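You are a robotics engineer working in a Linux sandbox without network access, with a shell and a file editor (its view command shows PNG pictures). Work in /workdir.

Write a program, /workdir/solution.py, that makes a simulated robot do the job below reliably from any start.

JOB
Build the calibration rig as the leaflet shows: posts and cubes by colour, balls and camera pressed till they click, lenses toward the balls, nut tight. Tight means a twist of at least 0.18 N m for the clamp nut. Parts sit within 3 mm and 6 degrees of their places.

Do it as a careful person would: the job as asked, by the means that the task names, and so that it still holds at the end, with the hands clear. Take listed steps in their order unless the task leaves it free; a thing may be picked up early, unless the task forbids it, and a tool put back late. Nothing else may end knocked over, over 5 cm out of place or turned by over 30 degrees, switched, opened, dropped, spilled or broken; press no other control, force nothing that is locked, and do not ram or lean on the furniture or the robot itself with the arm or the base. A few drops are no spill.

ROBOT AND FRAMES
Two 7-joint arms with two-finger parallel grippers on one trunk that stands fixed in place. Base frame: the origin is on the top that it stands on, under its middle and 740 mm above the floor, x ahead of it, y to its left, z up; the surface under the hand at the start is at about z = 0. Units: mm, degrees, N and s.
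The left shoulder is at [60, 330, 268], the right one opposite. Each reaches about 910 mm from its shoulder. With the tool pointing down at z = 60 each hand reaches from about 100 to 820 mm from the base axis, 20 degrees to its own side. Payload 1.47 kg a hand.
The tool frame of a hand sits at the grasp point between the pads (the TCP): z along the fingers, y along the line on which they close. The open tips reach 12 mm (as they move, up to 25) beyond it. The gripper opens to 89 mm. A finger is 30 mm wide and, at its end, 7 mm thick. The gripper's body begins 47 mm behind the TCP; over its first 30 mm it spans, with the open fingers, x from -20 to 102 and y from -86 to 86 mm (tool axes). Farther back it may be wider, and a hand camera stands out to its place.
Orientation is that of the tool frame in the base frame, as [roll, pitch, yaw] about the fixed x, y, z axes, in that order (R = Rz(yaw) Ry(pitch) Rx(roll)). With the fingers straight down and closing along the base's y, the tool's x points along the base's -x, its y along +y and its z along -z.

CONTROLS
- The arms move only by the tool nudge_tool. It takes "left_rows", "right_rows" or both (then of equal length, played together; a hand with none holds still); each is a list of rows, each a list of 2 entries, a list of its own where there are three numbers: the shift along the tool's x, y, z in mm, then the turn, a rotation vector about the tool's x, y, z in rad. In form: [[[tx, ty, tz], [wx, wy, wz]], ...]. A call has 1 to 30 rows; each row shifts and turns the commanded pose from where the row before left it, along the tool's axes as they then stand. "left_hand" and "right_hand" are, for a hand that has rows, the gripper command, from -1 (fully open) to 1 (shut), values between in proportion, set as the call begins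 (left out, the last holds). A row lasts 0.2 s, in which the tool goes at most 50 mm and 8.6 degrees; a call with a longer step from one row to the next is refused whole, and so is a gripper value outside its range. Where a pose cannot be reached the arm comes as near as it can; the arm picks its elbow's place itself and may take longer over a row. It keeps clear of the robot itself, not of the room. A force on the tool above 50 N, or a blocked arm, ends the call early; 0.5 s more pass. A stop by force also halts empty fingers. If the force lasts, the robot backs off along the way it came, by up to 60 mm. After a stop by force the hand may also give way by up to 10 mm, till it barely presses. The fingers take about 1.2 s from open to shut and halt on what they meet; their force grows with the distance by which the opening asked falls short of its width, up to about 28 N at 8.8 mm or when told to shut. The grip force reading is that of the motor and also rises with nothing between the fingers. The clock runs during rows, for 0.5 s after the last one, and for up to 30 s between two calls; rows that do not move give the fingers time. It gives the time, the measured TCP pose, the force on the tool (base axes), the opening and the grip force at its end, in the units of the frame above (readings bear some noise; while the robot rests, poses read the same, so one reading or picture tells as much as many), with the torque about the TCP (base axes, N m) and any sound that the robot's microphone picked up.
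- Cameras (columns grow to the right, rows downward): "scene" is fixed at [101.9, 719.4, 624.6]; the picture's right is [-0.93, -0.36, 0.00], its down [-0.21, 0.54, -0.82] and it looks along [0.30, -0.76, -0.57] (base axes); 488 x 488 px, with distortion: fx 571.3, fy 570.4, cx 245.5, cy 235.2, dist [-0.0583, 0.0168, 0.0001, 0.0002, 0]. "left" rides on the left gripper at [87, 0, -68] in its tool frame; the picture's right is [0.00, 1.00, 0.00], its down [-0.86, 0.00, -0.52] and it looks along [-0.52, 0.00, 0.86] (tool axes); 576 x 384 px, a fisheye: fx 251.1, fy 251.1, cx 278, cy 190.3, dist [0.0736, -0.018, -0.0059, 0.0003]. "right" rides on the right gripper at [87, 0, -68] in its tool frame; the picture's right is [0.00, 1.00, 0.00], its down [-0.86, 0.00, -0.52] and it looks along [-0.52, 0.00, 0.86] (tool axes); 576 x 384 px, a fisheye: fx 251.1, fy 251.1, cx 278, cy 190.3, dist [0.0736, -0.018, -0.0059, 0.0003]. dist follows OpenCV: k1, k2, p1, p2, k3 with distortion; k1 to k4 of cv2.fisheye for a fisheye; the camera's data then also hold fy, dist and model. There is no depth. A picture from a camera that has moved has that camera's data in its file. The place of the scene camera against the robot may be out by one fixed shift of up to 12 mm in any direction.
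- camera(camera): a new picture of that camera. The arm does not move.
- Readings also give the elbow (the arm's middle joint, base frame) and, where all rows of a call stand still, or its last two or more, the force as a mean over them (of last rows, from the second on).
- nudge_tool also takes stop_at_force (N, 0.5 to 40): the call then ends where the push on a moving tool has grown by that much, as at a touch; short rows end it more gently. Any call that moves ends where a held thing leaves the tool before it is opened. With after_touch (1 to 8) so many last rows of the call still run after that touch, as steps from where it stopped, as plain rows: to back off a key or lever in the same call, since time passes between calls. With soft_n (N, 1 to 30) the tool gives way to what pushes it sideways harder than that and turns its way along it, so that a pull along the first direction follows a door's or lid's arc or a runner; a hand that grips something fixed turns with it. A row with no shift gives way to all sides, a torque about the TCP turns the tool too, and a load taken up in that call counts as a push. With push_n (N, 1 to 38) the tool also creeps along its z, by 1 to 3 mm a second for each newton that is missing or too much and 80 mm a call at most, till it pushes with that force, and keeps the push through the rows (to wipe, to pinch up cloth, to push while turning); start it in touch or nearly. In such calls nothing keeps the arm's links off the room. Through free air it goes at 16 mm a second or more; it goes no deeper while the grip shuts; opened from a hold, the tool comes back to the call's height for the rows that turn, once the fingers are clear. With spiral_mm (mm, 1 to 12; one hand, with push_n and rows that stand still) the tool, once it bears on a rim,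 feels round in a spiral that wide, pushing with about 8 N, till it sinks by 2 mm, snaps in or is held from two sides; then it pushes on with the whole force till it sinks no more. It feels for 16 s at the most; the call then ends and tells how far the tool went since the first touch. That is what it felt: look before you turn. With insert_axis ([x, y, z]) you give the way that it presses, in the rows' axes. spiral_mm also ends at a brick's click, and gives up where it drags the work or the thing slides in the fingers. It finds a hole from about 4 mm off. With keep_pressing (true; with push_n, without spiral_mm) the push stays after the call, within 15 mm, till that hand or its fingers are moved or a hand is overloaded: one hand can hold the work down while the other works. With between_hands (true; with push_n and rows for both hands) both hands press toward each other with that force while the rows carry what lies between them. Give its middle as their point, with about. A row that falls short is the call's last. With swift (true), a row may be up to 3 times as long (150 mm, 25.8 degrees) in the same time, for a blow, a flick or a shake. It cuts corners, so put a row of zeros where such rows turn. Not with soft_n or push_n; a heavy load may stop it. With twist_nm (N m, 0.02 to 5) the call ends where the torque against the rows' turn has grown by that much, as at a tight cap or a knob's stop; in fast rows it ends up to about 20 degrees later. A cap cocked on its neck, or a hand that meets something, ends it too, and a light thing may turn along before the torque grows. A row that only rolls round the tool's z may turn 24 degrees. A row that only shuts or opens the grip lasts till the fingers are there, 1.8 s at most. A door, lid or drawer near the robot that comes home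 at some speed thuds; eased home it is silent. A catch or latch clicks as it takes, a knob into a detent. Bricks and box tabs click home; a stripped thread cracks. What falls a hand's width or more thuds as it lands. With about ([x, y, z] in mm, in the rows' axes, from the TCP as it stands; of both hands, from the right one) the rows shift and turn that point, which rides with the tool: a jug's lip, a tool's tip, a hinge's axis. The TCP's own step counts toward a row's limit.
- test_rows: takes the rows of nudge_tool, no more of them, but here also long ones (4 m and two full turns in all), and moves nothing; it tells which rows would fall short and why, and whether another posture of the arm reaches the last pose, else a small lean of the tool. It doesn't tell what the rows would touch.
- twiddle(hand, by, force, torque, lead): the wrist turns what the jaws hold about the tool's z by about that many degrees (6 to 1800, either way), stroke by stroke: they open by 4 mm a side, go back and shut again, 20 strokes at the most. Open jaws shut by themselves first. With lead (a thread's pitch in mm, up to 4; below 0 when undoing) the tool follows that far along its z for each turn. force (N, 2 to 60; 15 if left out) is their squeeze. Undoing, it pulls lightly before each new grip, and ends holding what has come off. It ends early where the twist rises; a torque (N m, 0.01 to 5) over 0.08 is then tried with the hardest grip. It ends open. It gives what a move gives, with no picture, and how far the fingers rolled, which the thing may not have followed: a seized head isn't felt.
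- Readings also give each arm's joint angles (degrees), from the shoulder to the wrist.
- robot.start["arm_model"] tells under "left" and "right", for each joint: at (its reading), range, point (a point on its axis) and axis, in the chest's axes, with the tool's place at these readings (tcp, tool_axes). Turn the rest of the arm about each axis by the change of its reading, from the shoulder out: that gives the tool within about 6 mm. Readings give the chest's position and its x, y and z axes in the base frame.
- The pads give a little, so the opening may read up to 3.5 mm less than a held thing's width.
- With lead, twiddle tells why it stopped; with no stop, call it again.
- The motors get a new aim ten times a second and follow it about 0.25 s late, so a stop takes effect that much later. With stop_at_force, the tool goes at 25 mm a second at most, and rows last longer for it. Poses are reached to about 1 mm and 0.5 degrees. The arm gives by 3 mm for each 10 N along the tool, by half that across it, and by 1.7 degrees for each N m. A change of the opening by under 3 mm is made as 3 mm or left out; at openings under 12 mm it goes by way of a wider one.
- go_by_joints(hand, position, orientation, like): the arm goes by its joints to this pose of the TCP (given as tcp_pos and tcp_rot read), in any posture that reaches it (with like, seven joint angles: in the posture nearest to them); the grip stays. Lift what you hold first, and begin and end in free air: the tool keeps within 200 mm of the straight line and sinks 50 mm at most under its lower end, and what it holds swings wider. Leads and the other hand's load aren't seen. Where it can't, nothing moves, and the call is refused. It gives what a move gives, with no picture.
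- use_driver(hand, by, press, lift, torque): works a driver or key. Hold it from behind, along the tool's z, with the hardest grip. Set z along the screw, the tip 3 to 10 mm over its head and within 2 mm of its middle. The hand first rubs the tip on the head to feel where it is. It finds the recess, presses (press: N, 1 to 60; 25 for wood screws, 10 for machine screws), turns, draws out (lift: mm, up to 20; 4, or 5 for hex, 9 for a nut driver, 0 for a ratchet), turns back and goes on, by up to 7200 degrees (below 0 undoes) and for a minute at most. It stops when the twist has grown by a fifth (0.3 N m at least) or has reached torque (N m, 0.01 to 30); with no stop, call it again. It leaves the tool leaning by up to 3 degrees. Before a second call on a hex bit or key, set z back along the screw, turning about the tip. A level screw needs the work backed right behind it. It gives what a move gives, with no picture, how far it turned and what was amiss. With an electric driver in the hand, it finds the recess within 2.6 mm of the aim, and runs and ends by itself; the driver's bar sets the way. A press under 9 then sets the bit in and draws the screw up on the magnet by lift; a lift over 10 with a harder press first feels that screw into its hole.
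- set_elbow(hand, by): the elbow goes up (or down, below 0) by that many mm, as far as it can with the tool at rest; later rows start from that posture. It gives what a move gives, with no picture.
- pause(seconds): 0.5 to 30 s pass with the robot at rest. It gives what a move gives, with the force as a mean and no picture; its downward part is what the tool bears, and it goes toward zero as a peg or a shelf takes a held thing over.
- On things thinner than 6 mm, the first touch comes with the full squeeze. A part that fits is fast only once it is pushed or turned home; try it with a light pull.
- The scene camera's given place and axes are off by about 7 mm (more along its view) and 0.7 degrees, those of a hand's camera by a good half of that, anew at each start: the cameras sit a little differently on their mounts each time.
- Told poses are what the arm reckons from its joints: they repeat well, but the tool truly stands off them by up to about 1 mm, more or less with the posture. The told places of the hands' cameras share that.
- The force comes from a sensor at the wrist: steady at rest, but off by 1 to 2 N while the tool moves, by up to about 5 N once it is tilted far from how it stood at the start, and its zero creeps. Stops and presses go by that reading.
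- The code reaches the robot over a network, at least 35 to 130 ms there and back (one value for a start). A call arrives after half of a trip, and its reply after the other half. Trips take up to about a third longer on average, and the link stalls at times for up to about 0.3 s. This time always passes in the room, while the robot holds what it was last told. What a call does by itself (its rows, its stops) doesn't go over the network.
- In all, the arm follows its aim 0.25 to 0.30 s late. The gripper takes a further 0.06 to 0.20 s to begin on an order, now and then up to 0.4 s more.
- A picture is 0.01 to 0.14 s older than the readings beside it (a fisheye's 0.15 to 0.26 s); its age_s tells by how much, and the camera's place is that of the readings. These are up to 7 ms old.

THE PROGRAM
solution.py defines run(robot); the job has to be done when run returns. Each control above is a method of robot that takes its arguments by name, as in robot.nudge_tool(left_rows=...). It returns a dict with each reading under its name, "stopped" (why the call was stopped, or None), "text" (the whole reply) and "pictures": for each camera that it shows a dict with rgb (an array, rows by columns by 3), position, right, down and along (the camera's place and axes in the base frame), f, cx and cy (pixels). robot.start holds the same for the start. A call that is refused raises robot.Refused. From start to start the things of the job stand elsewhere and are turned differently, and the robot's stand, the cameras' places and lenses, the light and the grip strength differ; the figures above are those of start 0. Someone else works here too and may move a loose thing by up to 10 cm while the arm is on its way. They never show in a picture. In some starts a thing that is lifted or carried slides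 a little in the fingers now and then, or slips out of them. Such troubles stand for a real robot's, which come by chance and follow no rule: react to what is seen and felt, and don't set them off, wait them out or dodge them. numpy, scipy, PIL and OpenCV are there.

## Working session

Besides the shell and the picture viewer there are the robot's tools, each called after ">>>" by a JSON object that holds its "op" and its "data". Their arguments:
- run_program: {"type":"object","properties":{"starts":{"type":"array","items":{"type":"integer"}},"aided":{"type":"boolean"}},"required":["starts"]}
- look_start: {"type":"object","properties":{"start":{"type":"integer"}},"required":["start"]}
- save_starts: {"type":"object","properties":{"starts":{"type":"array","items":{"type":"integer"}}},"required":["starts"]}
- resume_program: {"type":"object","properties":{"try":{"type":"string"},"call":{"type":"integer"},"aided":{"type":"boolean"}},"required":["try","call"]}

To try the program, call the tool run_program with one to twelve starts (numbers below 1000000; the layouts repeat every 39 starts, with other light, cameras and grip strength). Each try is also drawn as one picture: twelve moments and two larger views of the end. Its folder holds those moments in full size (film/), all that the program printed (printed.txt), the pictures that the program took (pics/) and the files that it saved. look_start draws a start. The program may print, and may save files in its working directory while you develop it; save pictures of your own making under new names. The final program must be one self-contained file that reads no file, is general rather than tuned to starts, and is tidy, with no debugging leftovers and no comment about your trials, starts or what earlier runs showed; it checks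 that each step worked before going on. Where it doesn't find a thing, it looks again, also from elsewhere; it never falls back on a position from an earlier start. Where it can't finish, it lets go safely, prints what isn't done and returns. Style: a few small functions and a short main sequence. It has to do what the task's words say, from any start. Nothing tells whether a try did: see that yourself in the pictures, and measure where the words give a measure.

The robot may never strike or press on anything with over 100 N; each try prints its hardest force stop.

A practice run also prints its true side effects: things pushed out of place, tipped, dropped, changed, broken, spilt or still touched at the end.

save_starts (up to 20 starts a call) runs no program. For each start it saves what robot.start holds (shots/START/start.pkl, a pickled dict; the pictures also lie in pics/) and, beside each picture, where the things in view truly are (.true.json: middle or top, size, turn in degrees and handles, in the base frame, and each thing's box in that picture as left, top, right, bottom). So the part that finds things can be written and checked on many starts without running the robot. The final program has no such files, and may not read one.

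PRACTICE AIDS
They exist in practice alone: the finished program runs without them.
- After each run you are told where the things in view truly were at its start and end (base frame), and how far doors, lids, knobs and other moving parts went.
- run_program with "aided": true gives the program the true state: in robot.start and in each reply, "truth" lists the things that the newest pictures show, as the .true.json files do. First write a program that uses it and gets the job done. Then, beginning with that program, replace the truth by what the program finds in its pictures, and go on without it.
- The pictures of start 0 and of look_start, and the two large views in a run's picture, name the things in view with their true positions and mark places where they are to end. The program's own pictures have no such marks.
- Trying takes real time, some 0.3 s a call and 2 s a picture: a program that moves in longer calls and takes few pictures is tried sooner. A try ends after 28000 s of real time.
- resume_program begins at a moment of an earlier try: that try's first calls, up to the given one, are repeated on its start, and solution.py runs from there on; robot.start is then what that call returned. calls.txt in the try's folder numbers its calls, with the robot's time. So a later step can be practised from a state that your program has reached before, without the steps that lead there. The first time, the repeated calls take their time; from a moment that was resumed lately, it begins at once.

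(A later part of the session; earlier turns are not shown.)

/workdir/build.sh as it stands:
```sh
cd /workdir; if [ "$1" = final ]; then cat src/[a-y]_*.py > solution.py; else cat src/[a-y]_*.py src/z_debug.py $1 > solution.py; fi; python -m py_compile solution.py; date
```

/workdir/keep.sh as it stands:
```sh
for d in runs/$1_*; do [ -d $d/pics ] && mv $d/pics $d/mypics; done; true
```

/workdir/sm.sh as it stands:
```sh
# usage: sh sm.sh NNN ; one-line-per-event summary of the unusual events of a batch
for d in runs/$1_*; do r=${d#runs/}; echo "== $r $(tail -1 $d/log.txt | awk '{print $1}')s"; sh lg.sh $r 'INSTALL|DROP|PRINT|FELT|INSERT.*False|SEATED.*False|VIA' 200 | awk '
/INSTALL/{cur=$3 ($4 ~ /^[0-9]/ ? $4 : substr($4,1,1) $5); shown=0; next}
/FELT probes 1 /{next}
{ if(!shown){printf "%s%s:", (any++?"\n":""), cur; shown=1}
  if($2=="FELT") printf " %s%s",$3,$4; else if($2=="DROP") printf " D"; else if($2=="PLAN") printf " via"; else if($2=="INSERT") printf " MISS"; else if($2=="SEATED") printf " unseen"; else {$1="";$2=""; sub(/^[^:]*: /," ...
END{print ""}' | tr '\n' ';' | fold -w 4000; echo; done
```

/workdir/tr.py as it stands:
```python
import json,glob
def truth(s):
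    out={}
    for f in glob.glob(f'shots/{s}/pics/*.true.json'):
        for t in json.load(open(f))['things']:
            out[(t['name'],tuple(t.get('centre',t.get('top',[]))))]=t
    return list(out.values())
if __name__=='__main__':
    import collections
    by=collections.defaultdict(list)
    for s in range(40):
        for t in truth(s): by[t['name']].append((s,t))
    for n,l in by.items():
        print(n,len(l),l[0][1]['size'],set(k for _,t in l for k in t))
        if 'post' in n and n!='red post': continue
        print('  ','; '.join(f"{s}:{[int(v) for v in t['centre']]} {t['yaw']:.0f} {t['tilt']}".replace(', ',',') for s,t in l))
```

```bash
cd /workdir && cat src/f_job.py src/z_debug.py; cat simall.sh sim.py
```

```text
# ---------------------------------------------------------------- building

# Offsets at which a ball feels for its pin, across and along the line on which the fingers close.
PROBES = sorted(((1.8 * i + 0.9 * (j % 2), 1.5 * j) for i in range(-4, 5) for j in range(-2, 3)),
                key=lambda offset: np.hypot(offset[0] / 2, offset[1]))[:25]


def choose_plan(arms, bench, kind, seat):
    return plan_move(kind, bench.loose[kind][0], bench.base @ seat, bench.without_next(kind), [arms.hand, OTHER[arms.hand]])


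def pick(arms, bench, kind, plan, views):
    """Takes the part after a last look from just above it."""
    shape, grasp = kind.shape, plan.source @ plan.grip
    opening = plan.width + (PLAY if headroom(grasp, plan.width, PLAY, bench.without_next(kind), SNUG) >= 0 else LEAST_PLAY)
    change_to(arms, bench, plan.hand)
    arms.set_opening(opening)
    arms.travel(pose(z=45) @ grasp, bench.heights())
    view = picture(arms, bench, shaded=True)
    source = fit(shape, plan.source, [view] + [other for other in views if other.camera is view.camera], (1, 1, 0.5, 0, 0, 2))
    if match(shape, source, [view], 1.5) < 0.05 and view.shows(carry(source, shape.points)).mean() > 0.7 and not bench.failed:
        raise Setback("it has moved")
    grasp = source @ plan.grip
    arms.move(pose(z=36) @ grasp)
    arms.move(grasp, stop_at_force=7)
    if arms.above(grasp) > 3:
        arms.let_go(opening)
        raise Setback("something is in the fingers' way")
    arms.settle(grasp)
    arms.set_opening(0)
    if plan.seated and arms.read("width") > 8 and not -3.5 < arms.read("width") - plan.width < 2:
        arms.let_go(opening)
        raise Setback("the fingers didn't close on it squarely")
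    del bench.loose[kind][0]
    if arms.read("width") <= 8:
        arms.let_go(opening)
        raise Lost("the fingers closed on nothing", source[:3, 3])
    arms.load, arms.least_width = carry(np.linalg.inv(plan.grip), shape.points[::8]), 0.55 * arms.read("width")
    arms.move(pose(z=25) @ arms.tool(), step=8)


def check_grip(arms, kind, plan, view):
    """Corrects the plan's grip by where the part shows between the fingers; it may have slid or swung."""
    shape, tool = kind.shape, arms.tool()
    jaw, leeway = tool[:3, 1], np.repeat([0.4, 15 / shape.radius], 3)
    held = fit(shape, tool @ np.linalg.inv(plan.grip), [view], leeway)
    pivot = min(carry(held, kind.holds), key=lambda hold: norm(hold - carry(tool, [12 * UP])[0]))
    sideways = unit(np.cross(jaw, view.eye() - pivot))
    shifts, swings = np.array(list(product(np.arange(-8, 8.1, 0.5), [0] if kind is BALL else range(-20, 21)))).T
    slid = pose(*pivot) @ motion(np.hstack([np.outer(shifts, sideways), np.outer(swings, jaw)])) @ pose(*-pivot) @ held
    merit = sum(score(shape, slid, [view], slack) for slack in (0.5, 1)) - 0.02 * abs(shifts) - 0.05 * abs(swings) ** 0.5
    held = fit(shape, slid[merit.argmax()], [view], leeway)
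    plan.grip = np.linalg.inv(held) @ tool
    view.cover(shape.solids, held)


def aim(bench, kind, seat, view):
    """The seat's pose, corrected by the sight of the built part that bears it."""
    bearers = [(other, bench.base @ other.seats[index]) for other, index in bench.built
               if (other is BRACKET if kind is CAMERA else norm((other.seats[index] - seat)[:2, 3]) < 1 and kind is not NUT)]
    for other, frame in bearers[:1]:
        seen = fit(other.shape, frame, [view], (0.15, 0.15, 0.05, 0.1, 0.1, 0.4))
        return seen @ np.linalg.inv(frame) @ bench.base @ seat
    return bench.base @ seat


def feel_for_pin(arms, goal):
    """Lowers a ball gently at the goal and round it; returns the goal at which it sinks in, or None."""
    jaw, before = goal[:3, 1] * (1, 1, 0), goal
    for sideways, along in PROBES:
        spot = pose(*(sideways * np.cross(jaw, UP) + along * jaw)) @ goal
        arms.move(pose(z=12) @ before, pose(z=12) @ spot, pose(z=9) @ spot, step=6)
        arms.move(pose(z=1) @ spot, step=0.7, stop_at_force=2)
        if arms.clicked or arms.above(goal) < 3.6:
            return spot
        before = spot


def sink_in(arms, kind, goal):
    """Lowers the part, feeling round if it meets a rim; returns the goal at which it sinks in, or None."""
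    home = dict(click=2.5, twist=7.5).get(kind.finish, 3.5)
    arms.move(pose(z=-3) @ goal, step=2.5, stop_at_force=4)
    for highest in (np.inf, kind.depth - 2):
        if home < arms.above(goal) < highest and not arms.clicked:
            arms.nudge([STILL] * 2, push_n=10, spiral_mm=5, insert_axis=(-arms.tool()[2, :3]).tolist())
    if arms.above(goal) <= home or arms.clicked:
        return pose(z=-arms.above(goal)) @ arms.tool()


def press(arms, goal):
    """Pushes toward the goal and beyond in small steps, up to a click or a firm force."""
    for _ in range(25):
        if arms.clicked or arms.read("contact_force")[2] > 40 or arms.above(goal) < -3.5:
            break
        arms.move(pose(z=arms.above(goal) - 2.4) @ goal, step=1.3)


def press_on_top(arms, kind, frame):
    """Presses a part that has been let go with the tips of the shut fingers."""
    arms.set_opening(0)
    tips = carry(arms.tool(), fingers(0)[0].corners * (1, 0, 1))
    tip = tips[tips[:, 2] < tips[:, 2].min() + 1].mean(0)
    goal = pose(*frame[:3, 3] + kind.shape.corners[:, 2].max() * UP - tip) @ arms.tool()
    arms.move(pose(z=12) @ goal)
    arms.move(pose(z=-2) @ goal, step=1.5, stop_at_force=3)
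    press(arms, goal)
    arms.move(pose(z=35) @ goal, step=15)
    if not arms.clicked:
        raise Lost("it didn't click", frame[:3, 3])


def screw_home(arms, goal):
    """Turns the nut down till it is tight; where it binds early, turns it back a little first."""
    arms.load = None
    for _ in range(10):
        stopped = arms.call("twiddle", hand=arms.hand, by=1800, lead=1, torque=0.25, force=15)
        if stopped and "torque" in stopped and arms.above(goal) < 3:
            return
        if stopped:
            arms.call("twiddle", hand=arms.hand, by=-180, force=15)
    raise Setback("the nut didn't come tight")


def insert(arms, kind, goal):
    """Puts the part into its seat by feel; True if it went in."""
    arms.clicked = False
    arms.settle(pose(z=kind.depth + 6) @ goal)
    spot = feel_for_pin(arms, goal) if kind is BALL else sink_in(arms, kind, goal)
    if spot is not None and kind.finish:
        dict(click=press, twist=screw_home)[kind.finish](arms, spot)
    return spot is not None


def deliver(arms, bench, kind, plan, seat):
    """Carries the held part to its seat and puts it in; False if it is to be laid down and gripped anew."""
    lift = pose(z=kind.depth + 14)
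    for look in range(3):
        heights = bench.heights()
        hover = arms.reach_one(lift @ placings(kind, plan, (bench.base @ seat)[None], heights), heights)
        turned = np.linalg.inv(lift @ bench.base) @ hover @ np.linalg.inv(plan.grip)
        view = picture(arms, bench, shaded=True)
        check_grip(arms, kind, plan, view)
        if kind is NUT and not coaxial(plan.grip):
            break
        if look == 0:
            locate_base(arms, bench, [view])
        goal = aim(bench, kind, turned, view) @ plan.grip
        if norm((arms.tool() - lift @ goal)[:3, 3]) < 6 and angle(arms.tool()[:3, 2], goal[:3, 2]) < 4:
            if insert(arms, kind, goal) and (arms.clicked or kind.finish != "click" or bench.misses):
                return True
            bench.misses += 1
            arms.move(lift @ arms.tool(), step=6)
            break
    return False


def lay_down(arms, bench, kind, plan):
    """Sets the held part down as planned or on a bare place, or else where it was."""
    heights, part = bench.heights(), np.linalg.inv(plan.grip)
    choices = [plan.target[None]] * (not plan.seated) + rest_frames(kind, arms.tool() @ part, heights) + [plan.source[None]]
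    with suppress(Setback):
        arms.reach_one(pose(z=30) @ np.concatenate([placings(kind, plan, frames, heights) for frames in choices]), heights)
    arms.move(pose(z=-2 - lowest(kind.shape, arms.tool() @ part)) @ arms.tool(), step=2.5, stop_at_force=3)
    bench.loose[kind].insert(0, levelled(kind, arms.tool() @ part))
    bench.upset.add(kind)
    arms.let_go(plan.width + PLAY)


def is_seated(kind, frame, views):
    seen = fit(kind.shape, frame, views, (0.5, 0.5, 0.5, 1, 1, 1), reach=4)
    return match(kind.shape, seen, views) > LIKELY and norm(kind.shape.centre(seen) - kind.shape.centre(frame)) < 4


def confirm(arms, bench, kind, seat):
    """Makes sure that the part shows in its seat, from where the hand is or else from two sides."""
    if not is_seated(kind, bench.base @ seat, [picture(arms, bench, shaded=True)]):
        centre = kind.shape.centre(bench.base @ seat)
        views = look_at(arms, bench, centre, 160, 2)
        locate_base(arms, bench, views)
        if not is_seated(kind, bench.base @ seat, views):
            raise Lost("it didn't stay in its seat", centre)


def put_in(arms, bench, kind, plan, seat):
    """Seats the held part and returns True, or lays it down."""
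    try:
        if plan.seated and deliver(arms, bench, kind, plan, seat):
            arms.let_go(plan.width + PLAY)
            if kind.finish == "click" and not arms.clicked:
                press_on_top(arms, kind, bench.base @ seat)
            confirm(arms, bench, kind, seat)
            return True
    finally:
        if arms.load is not None:
            lay_down(arms, bench, kind, plan)


def move_part(arms, bench, kind, seat):
    """Fetches a part and seats it, or lays it down for a better grip; True once it is seated."""
    plan = choose_plan(arms, bench, kind, seat)
    change_to(arms, bench, plan.hand if np.isfinite(plan.cost) else nearer_hand(plan.source[:3, 3]))
    views = inspect(arms, bench, kind)
    plan = choose_plan(arms, bench, kind, seat)
    if not np.isfinite(plan.cost):
        bench.loose[kind].append(bench.loose[kind].pop(0))
        raise Setback("no grip reaches it")
    with bench.trying(plan.source @ plan.grip):
        pick(arms, bench, kind, plan, views)
    with bench.trying(plan.target @ plan.grip):
        return put_in(arms, bench, kind, plan, seat)


def install(arms, bench, kind, index, attempts):
    """Tries to fill one seat, anew after each setback. A part that gave trouble in an earlier round is looked for afresh."""
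    lost_at = bench.loose[kind].pop(0)[:3, 3] if attempts[0] and bench.loose[kind] else None
    for attempt in attempts:
        place, lost_at = lost_at, None
        try:
            if place is not None or not bench.loose[kind]:
                look_for(arms, bench, kind, place, attempt)
            if bench.loose[kind] and move_part(arms, bench, kind, kind.seats[index]):
                return bench.mark_built(kind, index)
        except Lost as lost:
            print(f"{kind.name}: {lost}")
            lost_at = lost.place
        except Setback as setback:
            print(f"{kind.name}: {setback}")
    bench.loose[kind] = bench.loose[kind][1:] + bench.loose[kind][:1]


def build_step(arms, bench, kinds):
    """Fills all seats of one step of the leaflet; those that give trouble are taken up again after the others."""
    for attempts in (range(5), range(5, 10), range(10, 15)):
        for kind in kinds:
            for index in bench.missing(kind):
                install(arms, bench, kind, index, attempts)
    if any(bench.missing(kind) for kind in kinds):
        raise Setback("a part didn't go in")


def run(robot):
    arms, bench = Arms(robot), Bench()
    try:
        first_survey(arms, bench)
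        for kinds in STEPS:
            build_step(arms, bench, kinds)
        print("Done: the rig is built.")
    except Setback as setback:
        print(f"Not done ({setback}):", ", ".join(kind.name for kind in ORDER if bench.missing(kind)))
    arms.move(pose(z=max(260 - arms.tool()[2, 3], 0)) @ arms.tool())


import pickle as _pk, time as _tm, builtins as _bi, traceback as _tb
np.set_printoptions(precision=1, suppress=True, linewidth=200)
_log = open('log.txt', 'w', buffering=1); _t0 = _tm.time(); _meta = []; _G = {}
def LOG(*a): _bi.print('%4.0f' % (_tm.time() - _t0), *a, file=_log)
def desc(T): return 'None' if T is None else '%s %s' % (T[:3, 3].round(1), Rotation.from_matrix(T[:3, :3]).as_euler('ZYX', degrees=True).round(1))
class _Spy:
    def __init__(s, r): s.r, s.start, s.Refused, s.n = r, r.start, r.Refused, 0
    def __getattr__(s, name):
        def f(**k):
            s.n += 1; a = _G['arms']; h = a.hand
            l = getattr(s.r, name)(**k)
            who = '<'.join(x.name for x in _tb.extract_stack()[::-1][1:7] if x.name not in ('call', 'nudge', 'view', 'picture', 'w', 'run', '<module>'))
            if name == 'camera':
                _meta.append(dict(call=s.n, hand=h, who=who, pic={k: v for k, v in l['pictures'][h].items() if k != 'rgb'}, mount=a.cameras[h].mount.copy(), grey=a.cameras[h].grey,
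                                  width=a.read('width'), tool=a.tool(), truth=l.get('truth'), note=dict(_G.get('note', {}))))
                _pk.dump(_meta, open('meta.pkl', 'wb')); LOG('  #%d PIC %d %s' % (s.n, len(_meta) - 1, who)); _G['truth'] = l.get('truth')
            elif 'time' in l:
                txt = ' / '.join(x for x in l['text'].split('\n') if not x.startswith(('time', 'left_', 'right_', 'chest', 'left joints', 'right joints', 'stopped in', 'the commanded')))
                if name != 'pause' or txt: LOG('  #%d %s %s t%.0f' % (s.n, who, h[0], l['time']), l[h + '_tcp_pos'], l[h + '_tcp_rot'], 'F', l[h + '_contact_force'], 'w', l[h + '_width'],
                    'J', np.round(l[h + '_joint angles']).astype(int).tolist(), 'STOP ' + l['stopped'][:90] if l['stopped'] else '', txt[:260])
            return l
        return f
_ai = Arms.__init__
def _init(s, r):
    _G['arms'] = s
    for h in SHOULDER: r.start.setdefault('pictures', {}).setdefault(h, dict(rgb=np.full((384, 576, 3), 128)))
    _ai(s, _Spy(r))
def _restore(robot, blob):
    import base64
    st = _pk.loads(base64.b64decode(blob)); arms, bench = Arms(robot), Bench(); K = {k.name: k for k in ORDER}
    arms.hand = st['hand']
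    for h, (g, m) in st['cams'].items(): arms.cameras[h].grey, arms.cameras[h].mount = g, m
    bench.base, bench.leaflet, bench.fixtures = st['base'], st['leaflet'], [Solid(c) for c in st['fix']]
    bench.loose = {K[k]: v for k, v in st['loose'].items()}; bench.built = [(K[k], i) for k, i in st['built']]
    return arms, bench
import warnings; warnings.filterwarnings('ignore', 'Gimbal')
Arms.__init__ = _init
def print(*a):
    LOG('PRINT', *a)
    if 'done' in str(a[0]).lower(): _bi.print(*a)
_NM = {'mast': 'camera mast', 'orange cube': 'orange tag cube', 'green cube': 'green tag cube', 'ball': 'marker ball', 'bracket': 'camera bracket', 'nut': 'clamp nut', 'camera': 'stereo camera'}
def _tr(kind, T):
    c = carry(T, kind.shape.corners); c = (c.min(0) + c.max(0)) / 2
    t = [t for t in _G.get('truth') or [] if t['name'] == _NM.get(kind.name, kind.name) and norm(c - t['centre']) < 25]
    return 'truth-est %s yaw %s tilt %s' % (t[0]['centre'] - c, t[0]['yaw'], t[0]['tilt']) if t else ''
def _wrap(name, before=None, after=None):
    f = globals()[name]
    def w(*a, **k):
        b = before(*a, **k) if before else None
        r = f(*a, **k)
        if after: after(r, b, *a, **k)
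        return r
    globals()[name] = w
_ev = []
def _note(what, **k): _ev.append(dict(what=what, pic=len(_meta) - 1, **k)); _pk.dump(_ev, open('ev.pkl', 'wb'))
def _state(arms, bench): return dict(base=bench.base, leaflet=bench.leaflet, fix=[s.corners for s in bench.fixtures], loose={k.name: list(v) for k, v in bench.loose.items()},
    built=[(k.name, i) for k, i in bench.built], hand=arms.hand, cams={h: (c.grey, c.mount) for h, c in arms.cameras.items()}, call=arms.robot.n)
_wrap('calibrate', None, lambda r, b, bench, v: LOG('CAL', desc(bench.base), 'mount', desc(v[0].camera.mount), ['%.2f' % match(BASE, bench.base, [x]) for x in v[:3]]))
_wrap('find_parts', None, lambda r, b, kind, rests, spots, views, *a: LOG('FIND', kind.name, len(spots), ['%s %.2f' % (kind.shape.centre(f).astype(int), match(kind.shape, f, views)) for f in r[:9]]))
_wrap('install', lambda arms, bench, kind, i, att: (_G.update(bench=bench), LOG('INSTALL', kind.name, i, 'call', arms.robot.n), _note('install', kind=kind.name, index=i, state=_state(arms, bench))))
_wrap('inspect', None, lambda r, b, arms, bench, kind: (LOG('SEEN', kind.name, desc(bench.loose[kind][0]), '%.2f' % match(kind.shape, bench.loose[kind][0], r), _tr(kind, bench.loose[kind][0])), _note('seen', kind=kind.name, frame=bench.loose[kind][0], state=_state(arms, bench))))
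_wrap('pick', lambda arms, bench, kind, p, v: LOG('PLAN', kind.name, p.hand, 'seated' if p.seated else 'VIA ' + desc(p.target), 'cost %.1f w %.1f' % (p.cost, p.width), 'tilts %.0f %.0f' % (angle((p.source @ p.grip)[:3, 2], -UP), angle((p.target @ p.grip)[:3, 2], -UP)), 'hold', carry(np.linalg.inv(p.grip), kind.holds)[0]))
def _cg(r, g, arms, kind, p, view):
    a, b = np.linalg.inv(g), np.linalg.inv(p.grip); T = arms.tool(); view = View(view.picture, view.camera, arms.read('width'), True)
    LOG('GRIP', kind.name, 'foot', (b - a)[:3, 3], 'rot', Rotation.from_matrix((b @ g)[:3, :3]).as_rotvec(degrees=True), '%.2f->%.2f' % (match(kind.shape, T @ a, [view], .5), match(kind.shape, T @ b, [view], .5)), _tr(kind, T @ b))
    _note('grip', kind=kind.name, before=T @ a, frame=T @ b)
_wrap('check_grip', lambda arms, kind, p, view: p.grip, _cg)
_wrap('locate_base', lambda arms, bench, v: bench.base, lambda r, b, arms, bench, v: LOG('BASE moved', (bench.base - b)[:2, 3], desc(bench.base), '%.2f' % match(BASE, bench.base, v)))
_wrap('aim', None, lambda r, b, bench, kind, seat, view: (LOG('AIM', desc(np.linalg.inv(bench.base @ seat) @ r)), _note('aim', kind=kind.name, frame=r, base=bench.base)))
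_wrap('feel_for_pin', lambda arms, goal: arms.robot.n, lambda r, b, arms, goal: LOG('FELT probes', (arms.robot.n - b) // 2, None if r is None else np.round(PROBES[(arms.robot.n - b) // 2 - 1], 1), 'h %.1f' % arms.above(goal)))
_wrap('sink_in', lambda arms, kind, goal: arms.robot.n, lambda r, b, arms, kind, goal: arms.robot.n - b > 1 and LOG('FELT spirals', arms.robot.n - b - 1, 'h %.1f' % arms.above(goal)))
_wrap('press_on_top', None, lambda r, b, arms, *a: LOG('PRINT pressed on top', arms.clicked))
_wrap('insert', None, lambda r, b, arms, kind, goal: LOG('INSERT', kind.name, r, 'off(tool axes)', goal[:3, :3].T @ (arms.tool() - goal)[:3, 3], 'dz %.1f' % (arms.tool() - goal)[2, 3], 'F', arms.read('contact_force'), 'click' * arms.clicked))
def _is(r, b, kind, frame, views):
    seen = fit(kind.shape, frame, views, (0.5, 0.5, 0.5, 1, 1, 1), reach=4); _note('seated', kind=kind.name, frame=seen, ok=r)
    LOG('SEATED', kind.name, r, kind.shape.centre(seen) - kind.shape.centre(frame), '%.1f deg' % angle(seen[:3, :3].T, frame[:3, :3].T).max(), '%.2f' % match(kind.shape, seen, views), _tr(kind, frame))
_wrap('is_seated', None, _is)
_wrap('leads', lambda arms, bench, *a: (len(_meta), _state(arms, bench)), lambda r, b, arms, bench, kind, place, att: _note('look_for', kind=kind.name, first=b[0], place=place, state=b[1], frame=(r + [None])[0]))
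_wrap('measure', None, lambda r, b, kind, centre, views, upset: _note('measure', kind=kind.name, centre=centre, n=len(views), upset=bool(upset), state=_state(_G['arms'], _G['bench']), frame=r))
export OMP_NUM_THREADS=1; (python sim.py $(seq 0 2 38) > tmp/h0.txt &  python sim.py $(seq 1 2 38) > tmp/h1.txt; wait); sort -n tmp/h0.txt tmp/h1.txt | sed -E 's/ +/ /g; s/\[ /[/g'
import glob,pickle,time,sys,warnings,builtins
warnings.simplefilter('ignore')
for f in sorted(glob.glob('/workdir/src/[a-y]_*.py')): exec(compile(open(f).read(),f,'exec'))
from tr import truth
np.set_printoptions(precision=1,suppress=True,linewidth=160)
NM={'camera mast':MAST,'orange tag cube':CUBES[0],'green tag cube':CUBES[1],'marker ball':BALL,'camera bracket':BRACKET,'clamp nut':NUT,'stereo camera':CAMERA,**{k.name:k for k in POSTS}}
LEAF={}
for l in open('tmp/leaf.txt'):
    a=l.replace('[',' ').replace(']',' ').split('|');b=[float(x) for x in a[1].split()];LEAF[int(a[0])]=pose(b[0],b[1],0,b[3])
class FV:
    def __init__(s,a): s.e=(a.tool()@LENS)[:3,3];s.camera=a.hand
    def eye(s): return s.e
class FA(Arms):
    def __init__(s,st):
        s.hand='right';s.load=None;s.least_width=0;s.clicked=False;s.state={k:v for k,v in st.items() if k!='pictures'};s.w=20;s.trace=[]
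    def move(s,*tools,**k):
        T=tools[-1];s.state[s.hand+'_tcp_pos']=T[:3,3].copy();s.state[s.hand+'_tcp_rot']=Rotation.from_matrix(T[:3,:3]).as_euler('xyz',degrees=True)
    def call(s,*a,**k): pass
    def set_opening(s,o): s.state[s.hand+'_width']=o or s.w
def setup(s):
    st=pickle.load(open(f'shots/{s}/start.pkl','rb'));a=FA(st);b=Bench();b.leaflet=LEAF[s]
    for t in truth(s):
        if t['name']=='rig base': b.base=pose(*t['centre'][:2],0,t['yaw'])
        k=NM.get(t['name'])
        if k:
            T=pose(yaw=t['yaw']+90,pitch=-t['tilt']) if k is BALL else pose(yaw=t['yaw'])
            c=carry(T,k.shape.corners);T[:3,3]=t['centre']-(c.min(0)+c.max(0))/2;b.loose[k].append(T)
    P=np.array([f[:3,3] for k in POSTS for f in b.loose[k]]);R=pose(*(P.mean(0)*(1,1,0)))@pose(yaw=45*(s==17)+90)
    b.fixtures=[x.at(f) for ss,f in ((STAND,b.loose[MAST][0]),(RACK,R),(TRAY.solids[:1]+RACK[1:],R@pose(0,120))) for x in ss]
    return a,b
picture=lambda a,b,shaded=False:FV(a)
fit=lambda shape,frame,*a,**k:frame
match=lambda *a:1
check_grip=locate_base=lambda *a:None
is_seated=lambda *a:True
def insert(a,k,g): a.move(g);return True
G={}
def look_for(*a): raise Setback('look_for')
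_tr=Arms.travel
def tv(a,goal,h):
    w=a.way_to(goal,h)
    if w is not None:
        n=np.isinf(arm_cost(a.hand,w,h));G['n']=G.get('n',0)+len(w)
        if n.sum()>2: G['o'].append('strain%d%s%s'%(n.sum(),a.hand[0],w[n][n.sum()//2][:3,3].astype(int)))
    return _tr(a,goal,h)
FA.travel=tv
def measure(k,*a): return G['b'].loose[k][0]
_pick=pick
def pick(a,b,k,p,v):
    a.w=p.width
    if not p.seated or p.cost>7: G['o'].append('%s%s%s %s%.0f'%(k.name[:6],k.shape.centre(p.source)[:2].astype(int),p.hand[0],'' if p.seated else 'via',p.cost))
    return _pick(a,b,k,p,v)
def print(*a):
    if not G['o'] or G['o'][-1].rstrip('+')!='!'+a[0]: G['o'].append('!'+a[0])
    else: G['o'][-1]+='+'
def go(s):
    a,b=setup(s);G.update(b=b,a=a,o=[]);t=time.time()
    change_to(a,b,'left');change_to(a,b,'right');G['o'].append(str([p[:2].astype(int).tolist() for p in b.parked.values()]))
    for k in ORDER:
        n=len(b.loose[k])
        for i in b.missing(k):
            try:
                if i<n: install(a,b,k,i,range(8))
                else: b.built.append((k,i))
            except Setback as e:
                G['o'].append('FAIL %s %d %s'%(k.name,i,[k.shape.centre(f)[:2].astype(int).tolist() for f in b.loose[k]]));b.built.append((k,i));b.loose[k]=b.loose[k][1:];a.load=None
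    builtins.print(s,'%ds'%(time.time()-t),'; '.join(G['o']),flush=True)
if __name__=='__main__':
    for s in sys.argv[1:]: go(int(s))
```

```bash
cd /workdir && cp -r src src_bak022 && sh build.sh && time timeout 570 sh simall.sh | cut -c1-220
```

```text
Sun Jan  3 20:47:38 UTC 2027
real	9m30.007s
user	0m0.002s
sys	0m0.005s
```

```bash
cd /workdir && pkill -f sim.py; sort -n tmp/h0.txt tmp/h1.txt | sed -E 's/ +/ /g; s/\[ /[/g' | cut -c1-200
```

```text
0 57s [[134, 753], [134, -753]]; !ball: it didn't click; !ball: look_for; !ball: it didn't click; !ball: look_for; !ball: it didn't click; !ball: look_for; ball[361 -240]r via10; !ball: it didn't clic
1 79s [[134, 753], [134, -753]]; !ball: it didn't click; !ball: look_for; !ball: it didn't click; !ball: look_for; ball[164 -230]r via10; !ball: it didn't click; !ball: look_for; ball[359 -178]r via10
2 50s [[134, 753], [134, -753]]; !ball: it didn't click; !ball: look_for; ball[114 -119]r 7; !ball: it didn't click; !ball: look_for; !ball: it didn't click; !ball: look_for; !ball: it didn't click+; 
3 74s [[134, 753], [134, -753]]; ball[146 -257]r via10; !ball: it didn't click; !ball: look_for; !ball: it didn't click; !ball: look_for; ball[180 -325]r via10; !ball: it didn't click; ball[357 -323]r
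4 73s [[134, 753], [134, -753]]; ball[69 -57]l via11; !ball: it didn't click; !ball: look_for; ball[98 -226]r via11; !ball: it didn't click; !ball: look_for; !ball: it didn't click; ball[258 -184]l 8;
5 58s [[134, 753], [134, -753]]; !ball: it didn't click; !ball: look_for; ball[172 -209]r via10; !ball: it didn't click; !ball: look_for; ball[247 -339]r via10; !ball: it didn't click+; !ball: look_fo
6 65s [[134, 753], [134, -753]]; ball[185 -183]r via9; !ball: it didn't click; !ball: look_for; !ball: it didn't click; !ball: look_for; !ball: it didn't click; !ball: look_for; !ball: it didn't click
7 52s [[134, 753], [134, -753]]; !ball: it didn't click; !ball: look_for; !ball: it didn't click; !ball: look_for; ball[118 -227]r via11; !ball: it didn't click; !ball: look_for; !ball: it didn't clic
8 72s [[134, 753], [134, -753]]; ball[127 190]l via10; !ball: it didn't click; !ball: look_for; ball[0 95]l via11; !ball: it didn't click; !ball: look_for; !ball: it didn't click+; !ball: look_for; ba
9 48s [[134, 753], [134, -753]]; ball[151 -54]r via8; !ball: it didn't click; !ball: look_for; !ball: it didn't click; !ball: look_for; !ball: it didn't click; !ball: look_for; !ball: it didn't click;
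10 60s [[134, 753], [134, -753]]; ball[138 -68]l via8; !ball: it didn't click; !ball: look_for; !ball: it didn't click; !ball: look_for; ball[162 -189]r via10; !ball: it didn't click+; !ball: look_for
11 48s [[134, 753], [134, -753]]; ball[244 -103]r via8; !ball: it didn't click; !ball: look_for; !ball: it didn't click; !ball: look_for; !ball: it didn't click; !ball: look_for; !ball: it didn't clic
12 50s [[134, 753], [134, -753]]; !ball: it didn't click; !ball: look_for; strain4r[89 -104 90]; ball[91 -104]r via9; !ball: it didn't click; !ball: look_for; !ball: it didn't click; !ball: look_for; 
13 47s [[134, 753], [134, -753]]; !ball: it didn't click; !ball: look_for; ball[135 -92]l via9; !ball: it didn't click; !ball: look_for; !ball: it didn't click; !ball: look_for; !ball: it didn't click
14 73s [[134, 753], [134, -753]]; ball[100 47]r via8; !ball: it didn't click; !ball: look_for; ball[62 -224]r via11; !ball: it didn't click; !ball: look_for; ball[231 -316]r via9; !ball: it didn't cli
15 45s [[134, 753], [134, -753]]; !ball: it didn't click; !ball: look_for; ball[114 -203]r via10; !ball: it didn't click; !ball: look_for; !ball: it didn't click; !ball: look_for; !ball: it didn't cli
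16 61s [[134, 753], [134, -753]]; ball[176 -157]r via9; !ball: it didn't click; !ball: look_for; !ball: it didn't click; !ball: look_for; ball[115 -191]r via10; !ball: it didn't click+; !ball: look_fo
17 50s [[304, 241], [134, -753]]; ball[268 -336]r via9; !ball: it didn't click; !ball: look_for; !ball: it didn't click; !ball: look_for; !ball: it didn't click; !ball: look_for; !ball: it didn't clic
19 61s [[134, 753], [134, -753]]; ball[139 -77]l via8; !ball: it didn't click; !ball: look_for; strain4r[85 -122 90]; ball[86 -123]r via9; !ball: it didn't click; !ball: look_for; !ball: it didn't cli
```

>>> {"op": "run_program", "data": {"starts": [7,9,10,11,12,13,14,15], "aided": true}}

```text
start 7: the simulator could not run this start; take another

start 9: the simulator could not run this start; take another

start 10: the simulator could not run this start; take another

start 11: the simulator could not run this start; take another

start 12: the simulator could not run this start; take another

start 13: the simulator could not run this start; take another

start 14: the program did not end by itself; ended at 130 s after 81 calls; force stops 0; side effects: none; picture: runs/022_start14/film.png
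truly, at the start (base frame, mm): rig base middle [283.0, 115.0, 17.0], turned 5.0 degrees; red post middle [292.0, -242.0, 29.0], turned -90.0 degrees; yellow post middle [292.0, -138.0, 39.0], turned -90.0 degrees; blue post middle [348.0, -190.0, 49.0], turned -90.0 degrees; red post middle [292.0, -190.0, 29.0], turned -90.0 degrees; blue post middle [348.0, -242.0, 49.0], turned -90.0 degrees; yellow post middle [348.0, -138.0, 39.0], turned -90.0 degrees; green tag cube middle [36.0, 152.0, 17.0], turned 54.0 degrees; orange tag cube middle [275.0, 410.0, 17.0], turned -96.0 degrees; camera mast middle [360.0, 270.0, 66.0], turned -90.0 degrees; camera bracket middle [112.0, 447.0, 9.0], turned -71.0 degrees; marker ball middle [105.0, 47.0, 11.0], turned -108.0 degrees; marker ball middle [67.0, -225.0, 11.0], turned -75.0 degrees; marker ball middle [232.0, -312.0, 11.0], turned -17.0 degrees; marker ball middle [228.0, -138.0, 19.0], turned -90.0 degrees; marker ball middle [228.0, -190.0, 19.0], turned -90.0 degrees
truly, at the end (base frame, mm): rig base middle [283.0, 115.0, 17.0], turned 5.0 degrees; red post middle [292.0, -242.0, 29.0], turned -90.0 degrees; yellow post middle [292.0, -138.0, 39.0], turned -90.0 degrees; blue post middle [348.0, -190.0, 49.0], turned -90.0 degrees; red post middle [292.0, -190.0, 29.0], turned -90.0 degrees; blue post middle [348.0, -242.0, 49.0], turned -90.0 degrees; yellow post middle [348.0, -138.0, 39.0], turned -90.0 degrees; green tag cube middle [36.0, 152.0, 17.0], turned 54.0 degrees; orange tag cube middle [275.0, 410.0, 17.0], turned -96.0 degrees; camera mast middle [360.0, 270.0, 66.0], turned -90.0 degrees; camera bracket middle [112.0, 447.0, 9.0], turned -71.0 degrees; marker ball middle [232.0, -312.0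, 11.0], turned -17.0 degrees; marker ball middle [228.0, -138.0, 19.0], turned -90.0 degrees; marker ball middle [228.0, -190.0, 19.0], turned -90.0 degrees; marker ball middle [246.0, -285.0, 11.0], turned 124.0 degrees; clamp nut middle [308.0, 304.0, 9.0], turned -57.0 degrees

start 15: the program ran to its end; ended at 1728 s after 828 calls; force stops 0; side effects: none; picture: runs/022_start15/film.png
truly, at the start (base frame, mm): rig base middle [378.0, -30.0, 17.0], turned -89.0 degrees; red post middle [392.0, -342.0, 29.0], turned -90.0 degrees; yellow post middle [392.0, -238.0, 39.0], turned -90.0 degrees; blue post middle [448.0, -290.0, 49.0], turned -90.0 degrees; red post middle [392.0, -290.0, 29.0], turned -90.0 degrees; blue post middle [448.0, -342.0, 49.0], turned -90.0 degrees; yellow post middle [448.0, -238.0, 39.0], turned -90.0 degrees; green tag cube middle [192.0, 198.0, 17.0], turned 147.0 degrees; orange tag cube middle [191.0, 289.0, 17.0], turned -114.0 degrees; camera mast middle [460.0, 170.0, 66.0], turned -90.0 degrees; camera bracket middle [210.0, -59.0, 9.0], turned 116.0 degrees; marker ball middle [188.0, -190.0, 11.0], turned 78.0 degrees; marker ball middle [113.0, -199.0, 11.0], turned 25.0 degrees; marker ball middle [326.0, -460.0, 11.0], turned 145.0 degrees; marker ball middle [328.0, -238.0, 19.0], turned -90.0 degrees; marker ball middle [490.0, -225.0, 11.0], turned 35.0 degrees
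truly, at the end (base frame, mm): rig base middle [378.0, -30.0, 17.0], turned -89.0 degrees; red post middle [319.0, -6.0, 38.0], turned -33.0 degrees; yellow post middle [435.0, -4.0, 48.0], turned 38.0 degrees; blue post middle [437.0, -74.0, 58.0], turned -70.0 degrees; red post middle [420.0, -142.0, 38.0], turned -91.0 degrees; blue post middle [341.0, -144.0, 58.0], turned -57.0 degrees; yellow post middle [321.0, -76.0, 48.0], turned -100.0 degrees; green tag cube middle [319.0, 58.0, 29.0], turned 1.0 degrees; orange tag cube middle [431.0, 62.0, 29.0], turned -179.0 degrees; camera mast middle [376.0, 77.0, 75.0], turned -89.0 degrees; camera bracket middle [377.0, 54.0, 123.0], turned -89.0 degrees; marker ball middle [420.0, -142.0, 73.0], turned -164.0 degrees; marker ball middle [437.0, -74.0, 113.0], turned -139.0 degrees; marker ball middle [341.0, -144.0, 113.0], turned -178.0 degrees; marker ball middle [435.0, -4.0, 93.0], turned -28.0 degrees; marker ball middle [321.0, -76.0, 93.0], turned -134.0 degrees
Done: the rig is built.
```

```bash
cd /workdir; ls runs | grep 022; for d in runs/022_*; do echo $d; ls $d | tr '\n' ' '; tail -n 3 $d/log.txt 2>/dev/null | cut -c1-200; tail -n 5 $d/printed.txt 2>/dev/null | cut -c1-200; done; free -m; dmesg 2>/dev/null | tail -8 | cut -c1-200; ps aux --sort=-rss | head -8 | cut -c1-160; cat /sys/fs/cgroup/memory.events 2>/dev/null
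```

```text
022_start10
022_start11
022_start12
022_start13
022_start14
022_start15
022_start7
022_start9
runs/022_start10
log.txt meta.pkl pics printed.txt solution.py  157 FIND blue post 41523 ['[ 447 -140   47] 0.53', '[ 447 -190   46] 0.52']
 160 FIND yellow post 41523 ['[391 -88  37] 0.54', '[447 -87  35] 0.47', '[ 466 -100   33] 0.16']
 163 FIND red post 41523 ['[ 392 -192   27] 0.51', '[ 391 -139   27] 0.48']
runs/022_start11
log.txt meta.pkl pics printed.txt solution.py  140 FIND blue post 41780 ['[ 449 -340   46] 0.52', '[ 448 -392   48] 0.47']
 143 FIND yellow post 41780 ['[ 449 -287   37] 0.52', '[ 392 -288   37] 0.49']
 146 FIND red post 41780 ['[ 392 -392   27] 0.54', '[ 392 -339   26] 0.40']
runs/022_start12
log.txt meta.pkl pics printed.txt solution.py  124 FIND red post 38752 ['[ 343 -239   28] 0.49', '[ 342 -290   26] 0.41']
 161 FIND ball 38752 ['[163 -20  11] 0.51', '[ 278 -291   21] 0.51', '[ 278 -239   21] 0.46', '[  90 -104   11] 0.43', '[ 189 -105   18] 0.40', '[ 109 -242   13] 0.41', '[535 163  12] 0.22', '[316 130
 673 FIND bracket 38771 ['[353 317   8] 0.32']
runs/022_start13
log.txt meta.pkl pics printed.txt solution.py  158 FIND blue post 41183 ['[ 448 -242   47] 0.54', '[ 448 -191   47] 0.51', '[ 437 -214   47] 0.18']
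 161 FIND yellow post 41183 ['[ 449 -138   37] 0.51', '[ 392 -137   36] 0.50']
 164 FIND red post 41183 ['[ 392 -191   28] 0.53', '[ 392 -241   27] 0.44']
runs/022_start14
calls.txt film film.png log.txt meta.pkl pics printed.txt solution.py  144 FIND blue post 37102 ['[ 347 -242   47] 0.56', '[ 347 -191   47] 0.29', '[ 24 676  45] 0.12']
 147 FIND yellow post 37102 ['[ 348 -137   37] 0.54', '[ 291 -138   37] 0.52']
 150 FIND red post 37102 ['[ 292 -189   25] 0.41', '[ 291 -241   27] 0.39', '[399 165  55] 0.11']
runs/022_start15
calls.txt ev.pkl film film.png log.txt meta.pkl pics printed.txt solution.py 2389 SEATED camera True [ 1.1 -0.7  1.3] 1.6 deg 0.25 
2389 PRINT Done: the rig is built.
2390   #828 move<_run_code r t1728 [377.7, 32.7, 260.2] [179.5, 2.1, 91.4] F [0.0, -1.1, -0.3] w 62.3 J [40, 2, 10, 109, -2, 70, -41]  
Done: the rig is built.
runs/022_start7
log.txt meta.pkl pics printed.txt solution.py  141 FIND blue post 40866 ['[ 398 -289   47] 0.56', '[ 398 -341   46] 0.57']
 145 FIND yellow post 40866 ['[ 341 -238   37] 0.56', '[ 397 -238   38] 0.52']
 148 FIND red post 40866 ['[ 341 -289   26] 0.37', '[ 341 -342   28] 0.26', '[371  52  58] 0.07']
runs/022_start9
log.txt meta.pkl pics printed.txt solution.py  147 FIND blue post 42595 ['[ 450 -290   44] 0.56', '[ 449 -239   46] 0.53', '[ 472 -261   43] 0.15', '[591  95  45] 0.11']
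 151 FIND yellow post 42595 ['[ 449 -187   37] 0.52', '[ 393 -187   34] 0.48']
 154 FIND red post 42595 ['[ 392 -240   27] 0.36', '[ 393 -290   25] 0.35']
               total        used        free      shared  buff/cache   available
Mem:            3984         338        3679          13         182        3646
Swap:              0           0           0
USER       PID %CPU %MEM    VSZ   RSS TTY      STAT START   TIME COMMAND
root         1  0.6  0.3  65016 13248 ?        S<Ll 20:19   0:31 /process_api --firecracker-init --addr 0.0.0.0:2024 --max-ws-buffer-size 32768 --block-local-co
agent    18620  0.0  0.1   7112  4176 ?        R    21:39   0:00 ps aux --sort=-rss
agent    18622  0.0  0.0   7696  3332 ?        S    21:39   0:00 cut -c1-160
agent    18621  0.0  0.0   7696  3192 ?        S    21:39   0:00 head -8
agent     1422  0.0  0.0   5936  3140 ?        Ss   20:20   0:00 bash /dev/fd/3
agent    18562  0.0  0.0   5936  3140 ?        S    21:39   0:00 bash /dev/fd/3
```

```bash
cd /workdir && sh keep.sh 022; cat k9.py; sed -n 1,30p k3.py | cut -c1-220; sh sm.sh 022 | tail -3
```

```text
# re-runs the survey's part finding on logged views
from k3 import *
import multiprocessing as mp
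def one(d):
    e=pickle.load(open(d+'/ev.pkl','rb'))[0];st=e['state'];M=[m for m in load(d)[:e['pic']+1] if 'get_bearings' not in m['who']]
    if 'file' not in M[-1]: return ''
    cams={}
    for h,(g,mo) in st['cams'].items(): cams[h]=Cam();cams[h].grey,cams[h].mount=g,mo
    V=[mkview(m,cams[m['hand']]) for m in M];b=Bench();b.base,b.leaflet=st['base'],st['leaflet']
    for v in V: v.cover(DRAWINGS,b.leaflet)
    rest={};fp=dev.__dict__.setdefault('fp0',dev.find_parts)
    def spy(k,*a): r=fp(k,*a);rest[k.name]=[match(k.shape,f,V) for f in r];return r
    dev.find_parts=spy;t0=time.time();dev.take_stock(b,V);s='%s %.0fs'%(d[5:].replace('start',''),time.time()-t0)
    for k in ORDER:
        T=things(M,k.name);n=len(k.seats);sc=rest[k.name]+[0]*9
        miss=[np.int_(t['centre']).tolist() for t in T if all(norm((bb(k,f)-t['centre'])[:2])>7 for f in b.loose[k])]
        if miss: s+=' MISS %s %s'%(k.name,miss)
        if miss or min(sc[:n])<sc[n]+.08: s+=' [%s %.2f/%.2f]'%(k.name,min(sc[:n]),sc[n])
    return s
D=[d[:-7] for d in sorted(glob.glob('runs/%s/ev.pkl'%sys.argv[1]))]
with mp.Pool(2) as p: print('\n'.join(filter(None,p.map(one,D,1))))
# usage: k3.py look|measure KIND [case,case] ; re-runs the finding code on logged views
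from k1 import *
import os
if os.environ.get('X'): exec(open(os.environ['X']).read(), sys.modules['dev'].__dict__)
import dev
def redo(what,k,e,ms):
    b=mkbench(e['st']);V=[mkview(m) for m in ms]
    for v in V: v.cover(DRAWINGS,b.leaflet)
    if what=='measure':
        b.loose[k]=[x for x in b.loose[k] if norm(k.shape.centre(x)-e['centre'])>20];return dev.measure(k,e['centre'],V,b.heights()),V
    dev.change_to=lambda *a:0;dev.look_at=lambda *a:V;sc=[V,[]];dev.scan=lambda *a:sc.pop()
    class A: hand='left'
    r=dev.leads(A,b,k,e["place"],0)
    return (r+[None])[0],V
def one(a):
    n,k,e,ms,t=C[a];t0=time.time();f,V=redo(what,k,e,ms);s=err(k,f,t).split('] ')[-1]
    if what=='look_for': s=s.replace(' BAD','')+(' BAD' if t and f is not None and norm((bb(k,f)-t['centre'])[:2])>12 else '')
    return n[4:]+'*'*(len(V)>3),s,-1 if f is None else dev.match(k.shape,f,V),time.time()-t0
if __name__=='__main__':
    import multiprocessing as mp
    what={'look':'look_for'}.get(sys.argv[1],sys.argv[1])
    for kind in sys.argv[2].split(','):
        C=[c for c in cases(what,kind,os.environ.get('R','02*')) if (what=='look_for' or c[2]['upset']) and (len(sys.argv)<4 or c[0][4:] in sys.argv[3].split(','))]
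        C=C[::int(os.environ.get('EVERY',1))]
        with mp.Pool(2) as p: R=p.map(one,range(len(C)),1)
        bad=[r for r in R if any(w in r[1] for w in('BAD','NONE','GHOST'))];good=[r[2] for r in R if r not in bad and r[2]>-1]
        print(kind,what,'%d/%d bad, %.0fs each; good scores'%(len(bad),len(R),np.mean([r[3] for r in R])),np.percentile(good or [0],[0,20,50,100]),'\n  ','; '.join('%s %s %.2f'%(r[0],r[1].replace(' BAD','').replace('no t
;
== 022_start9 154s
;
```

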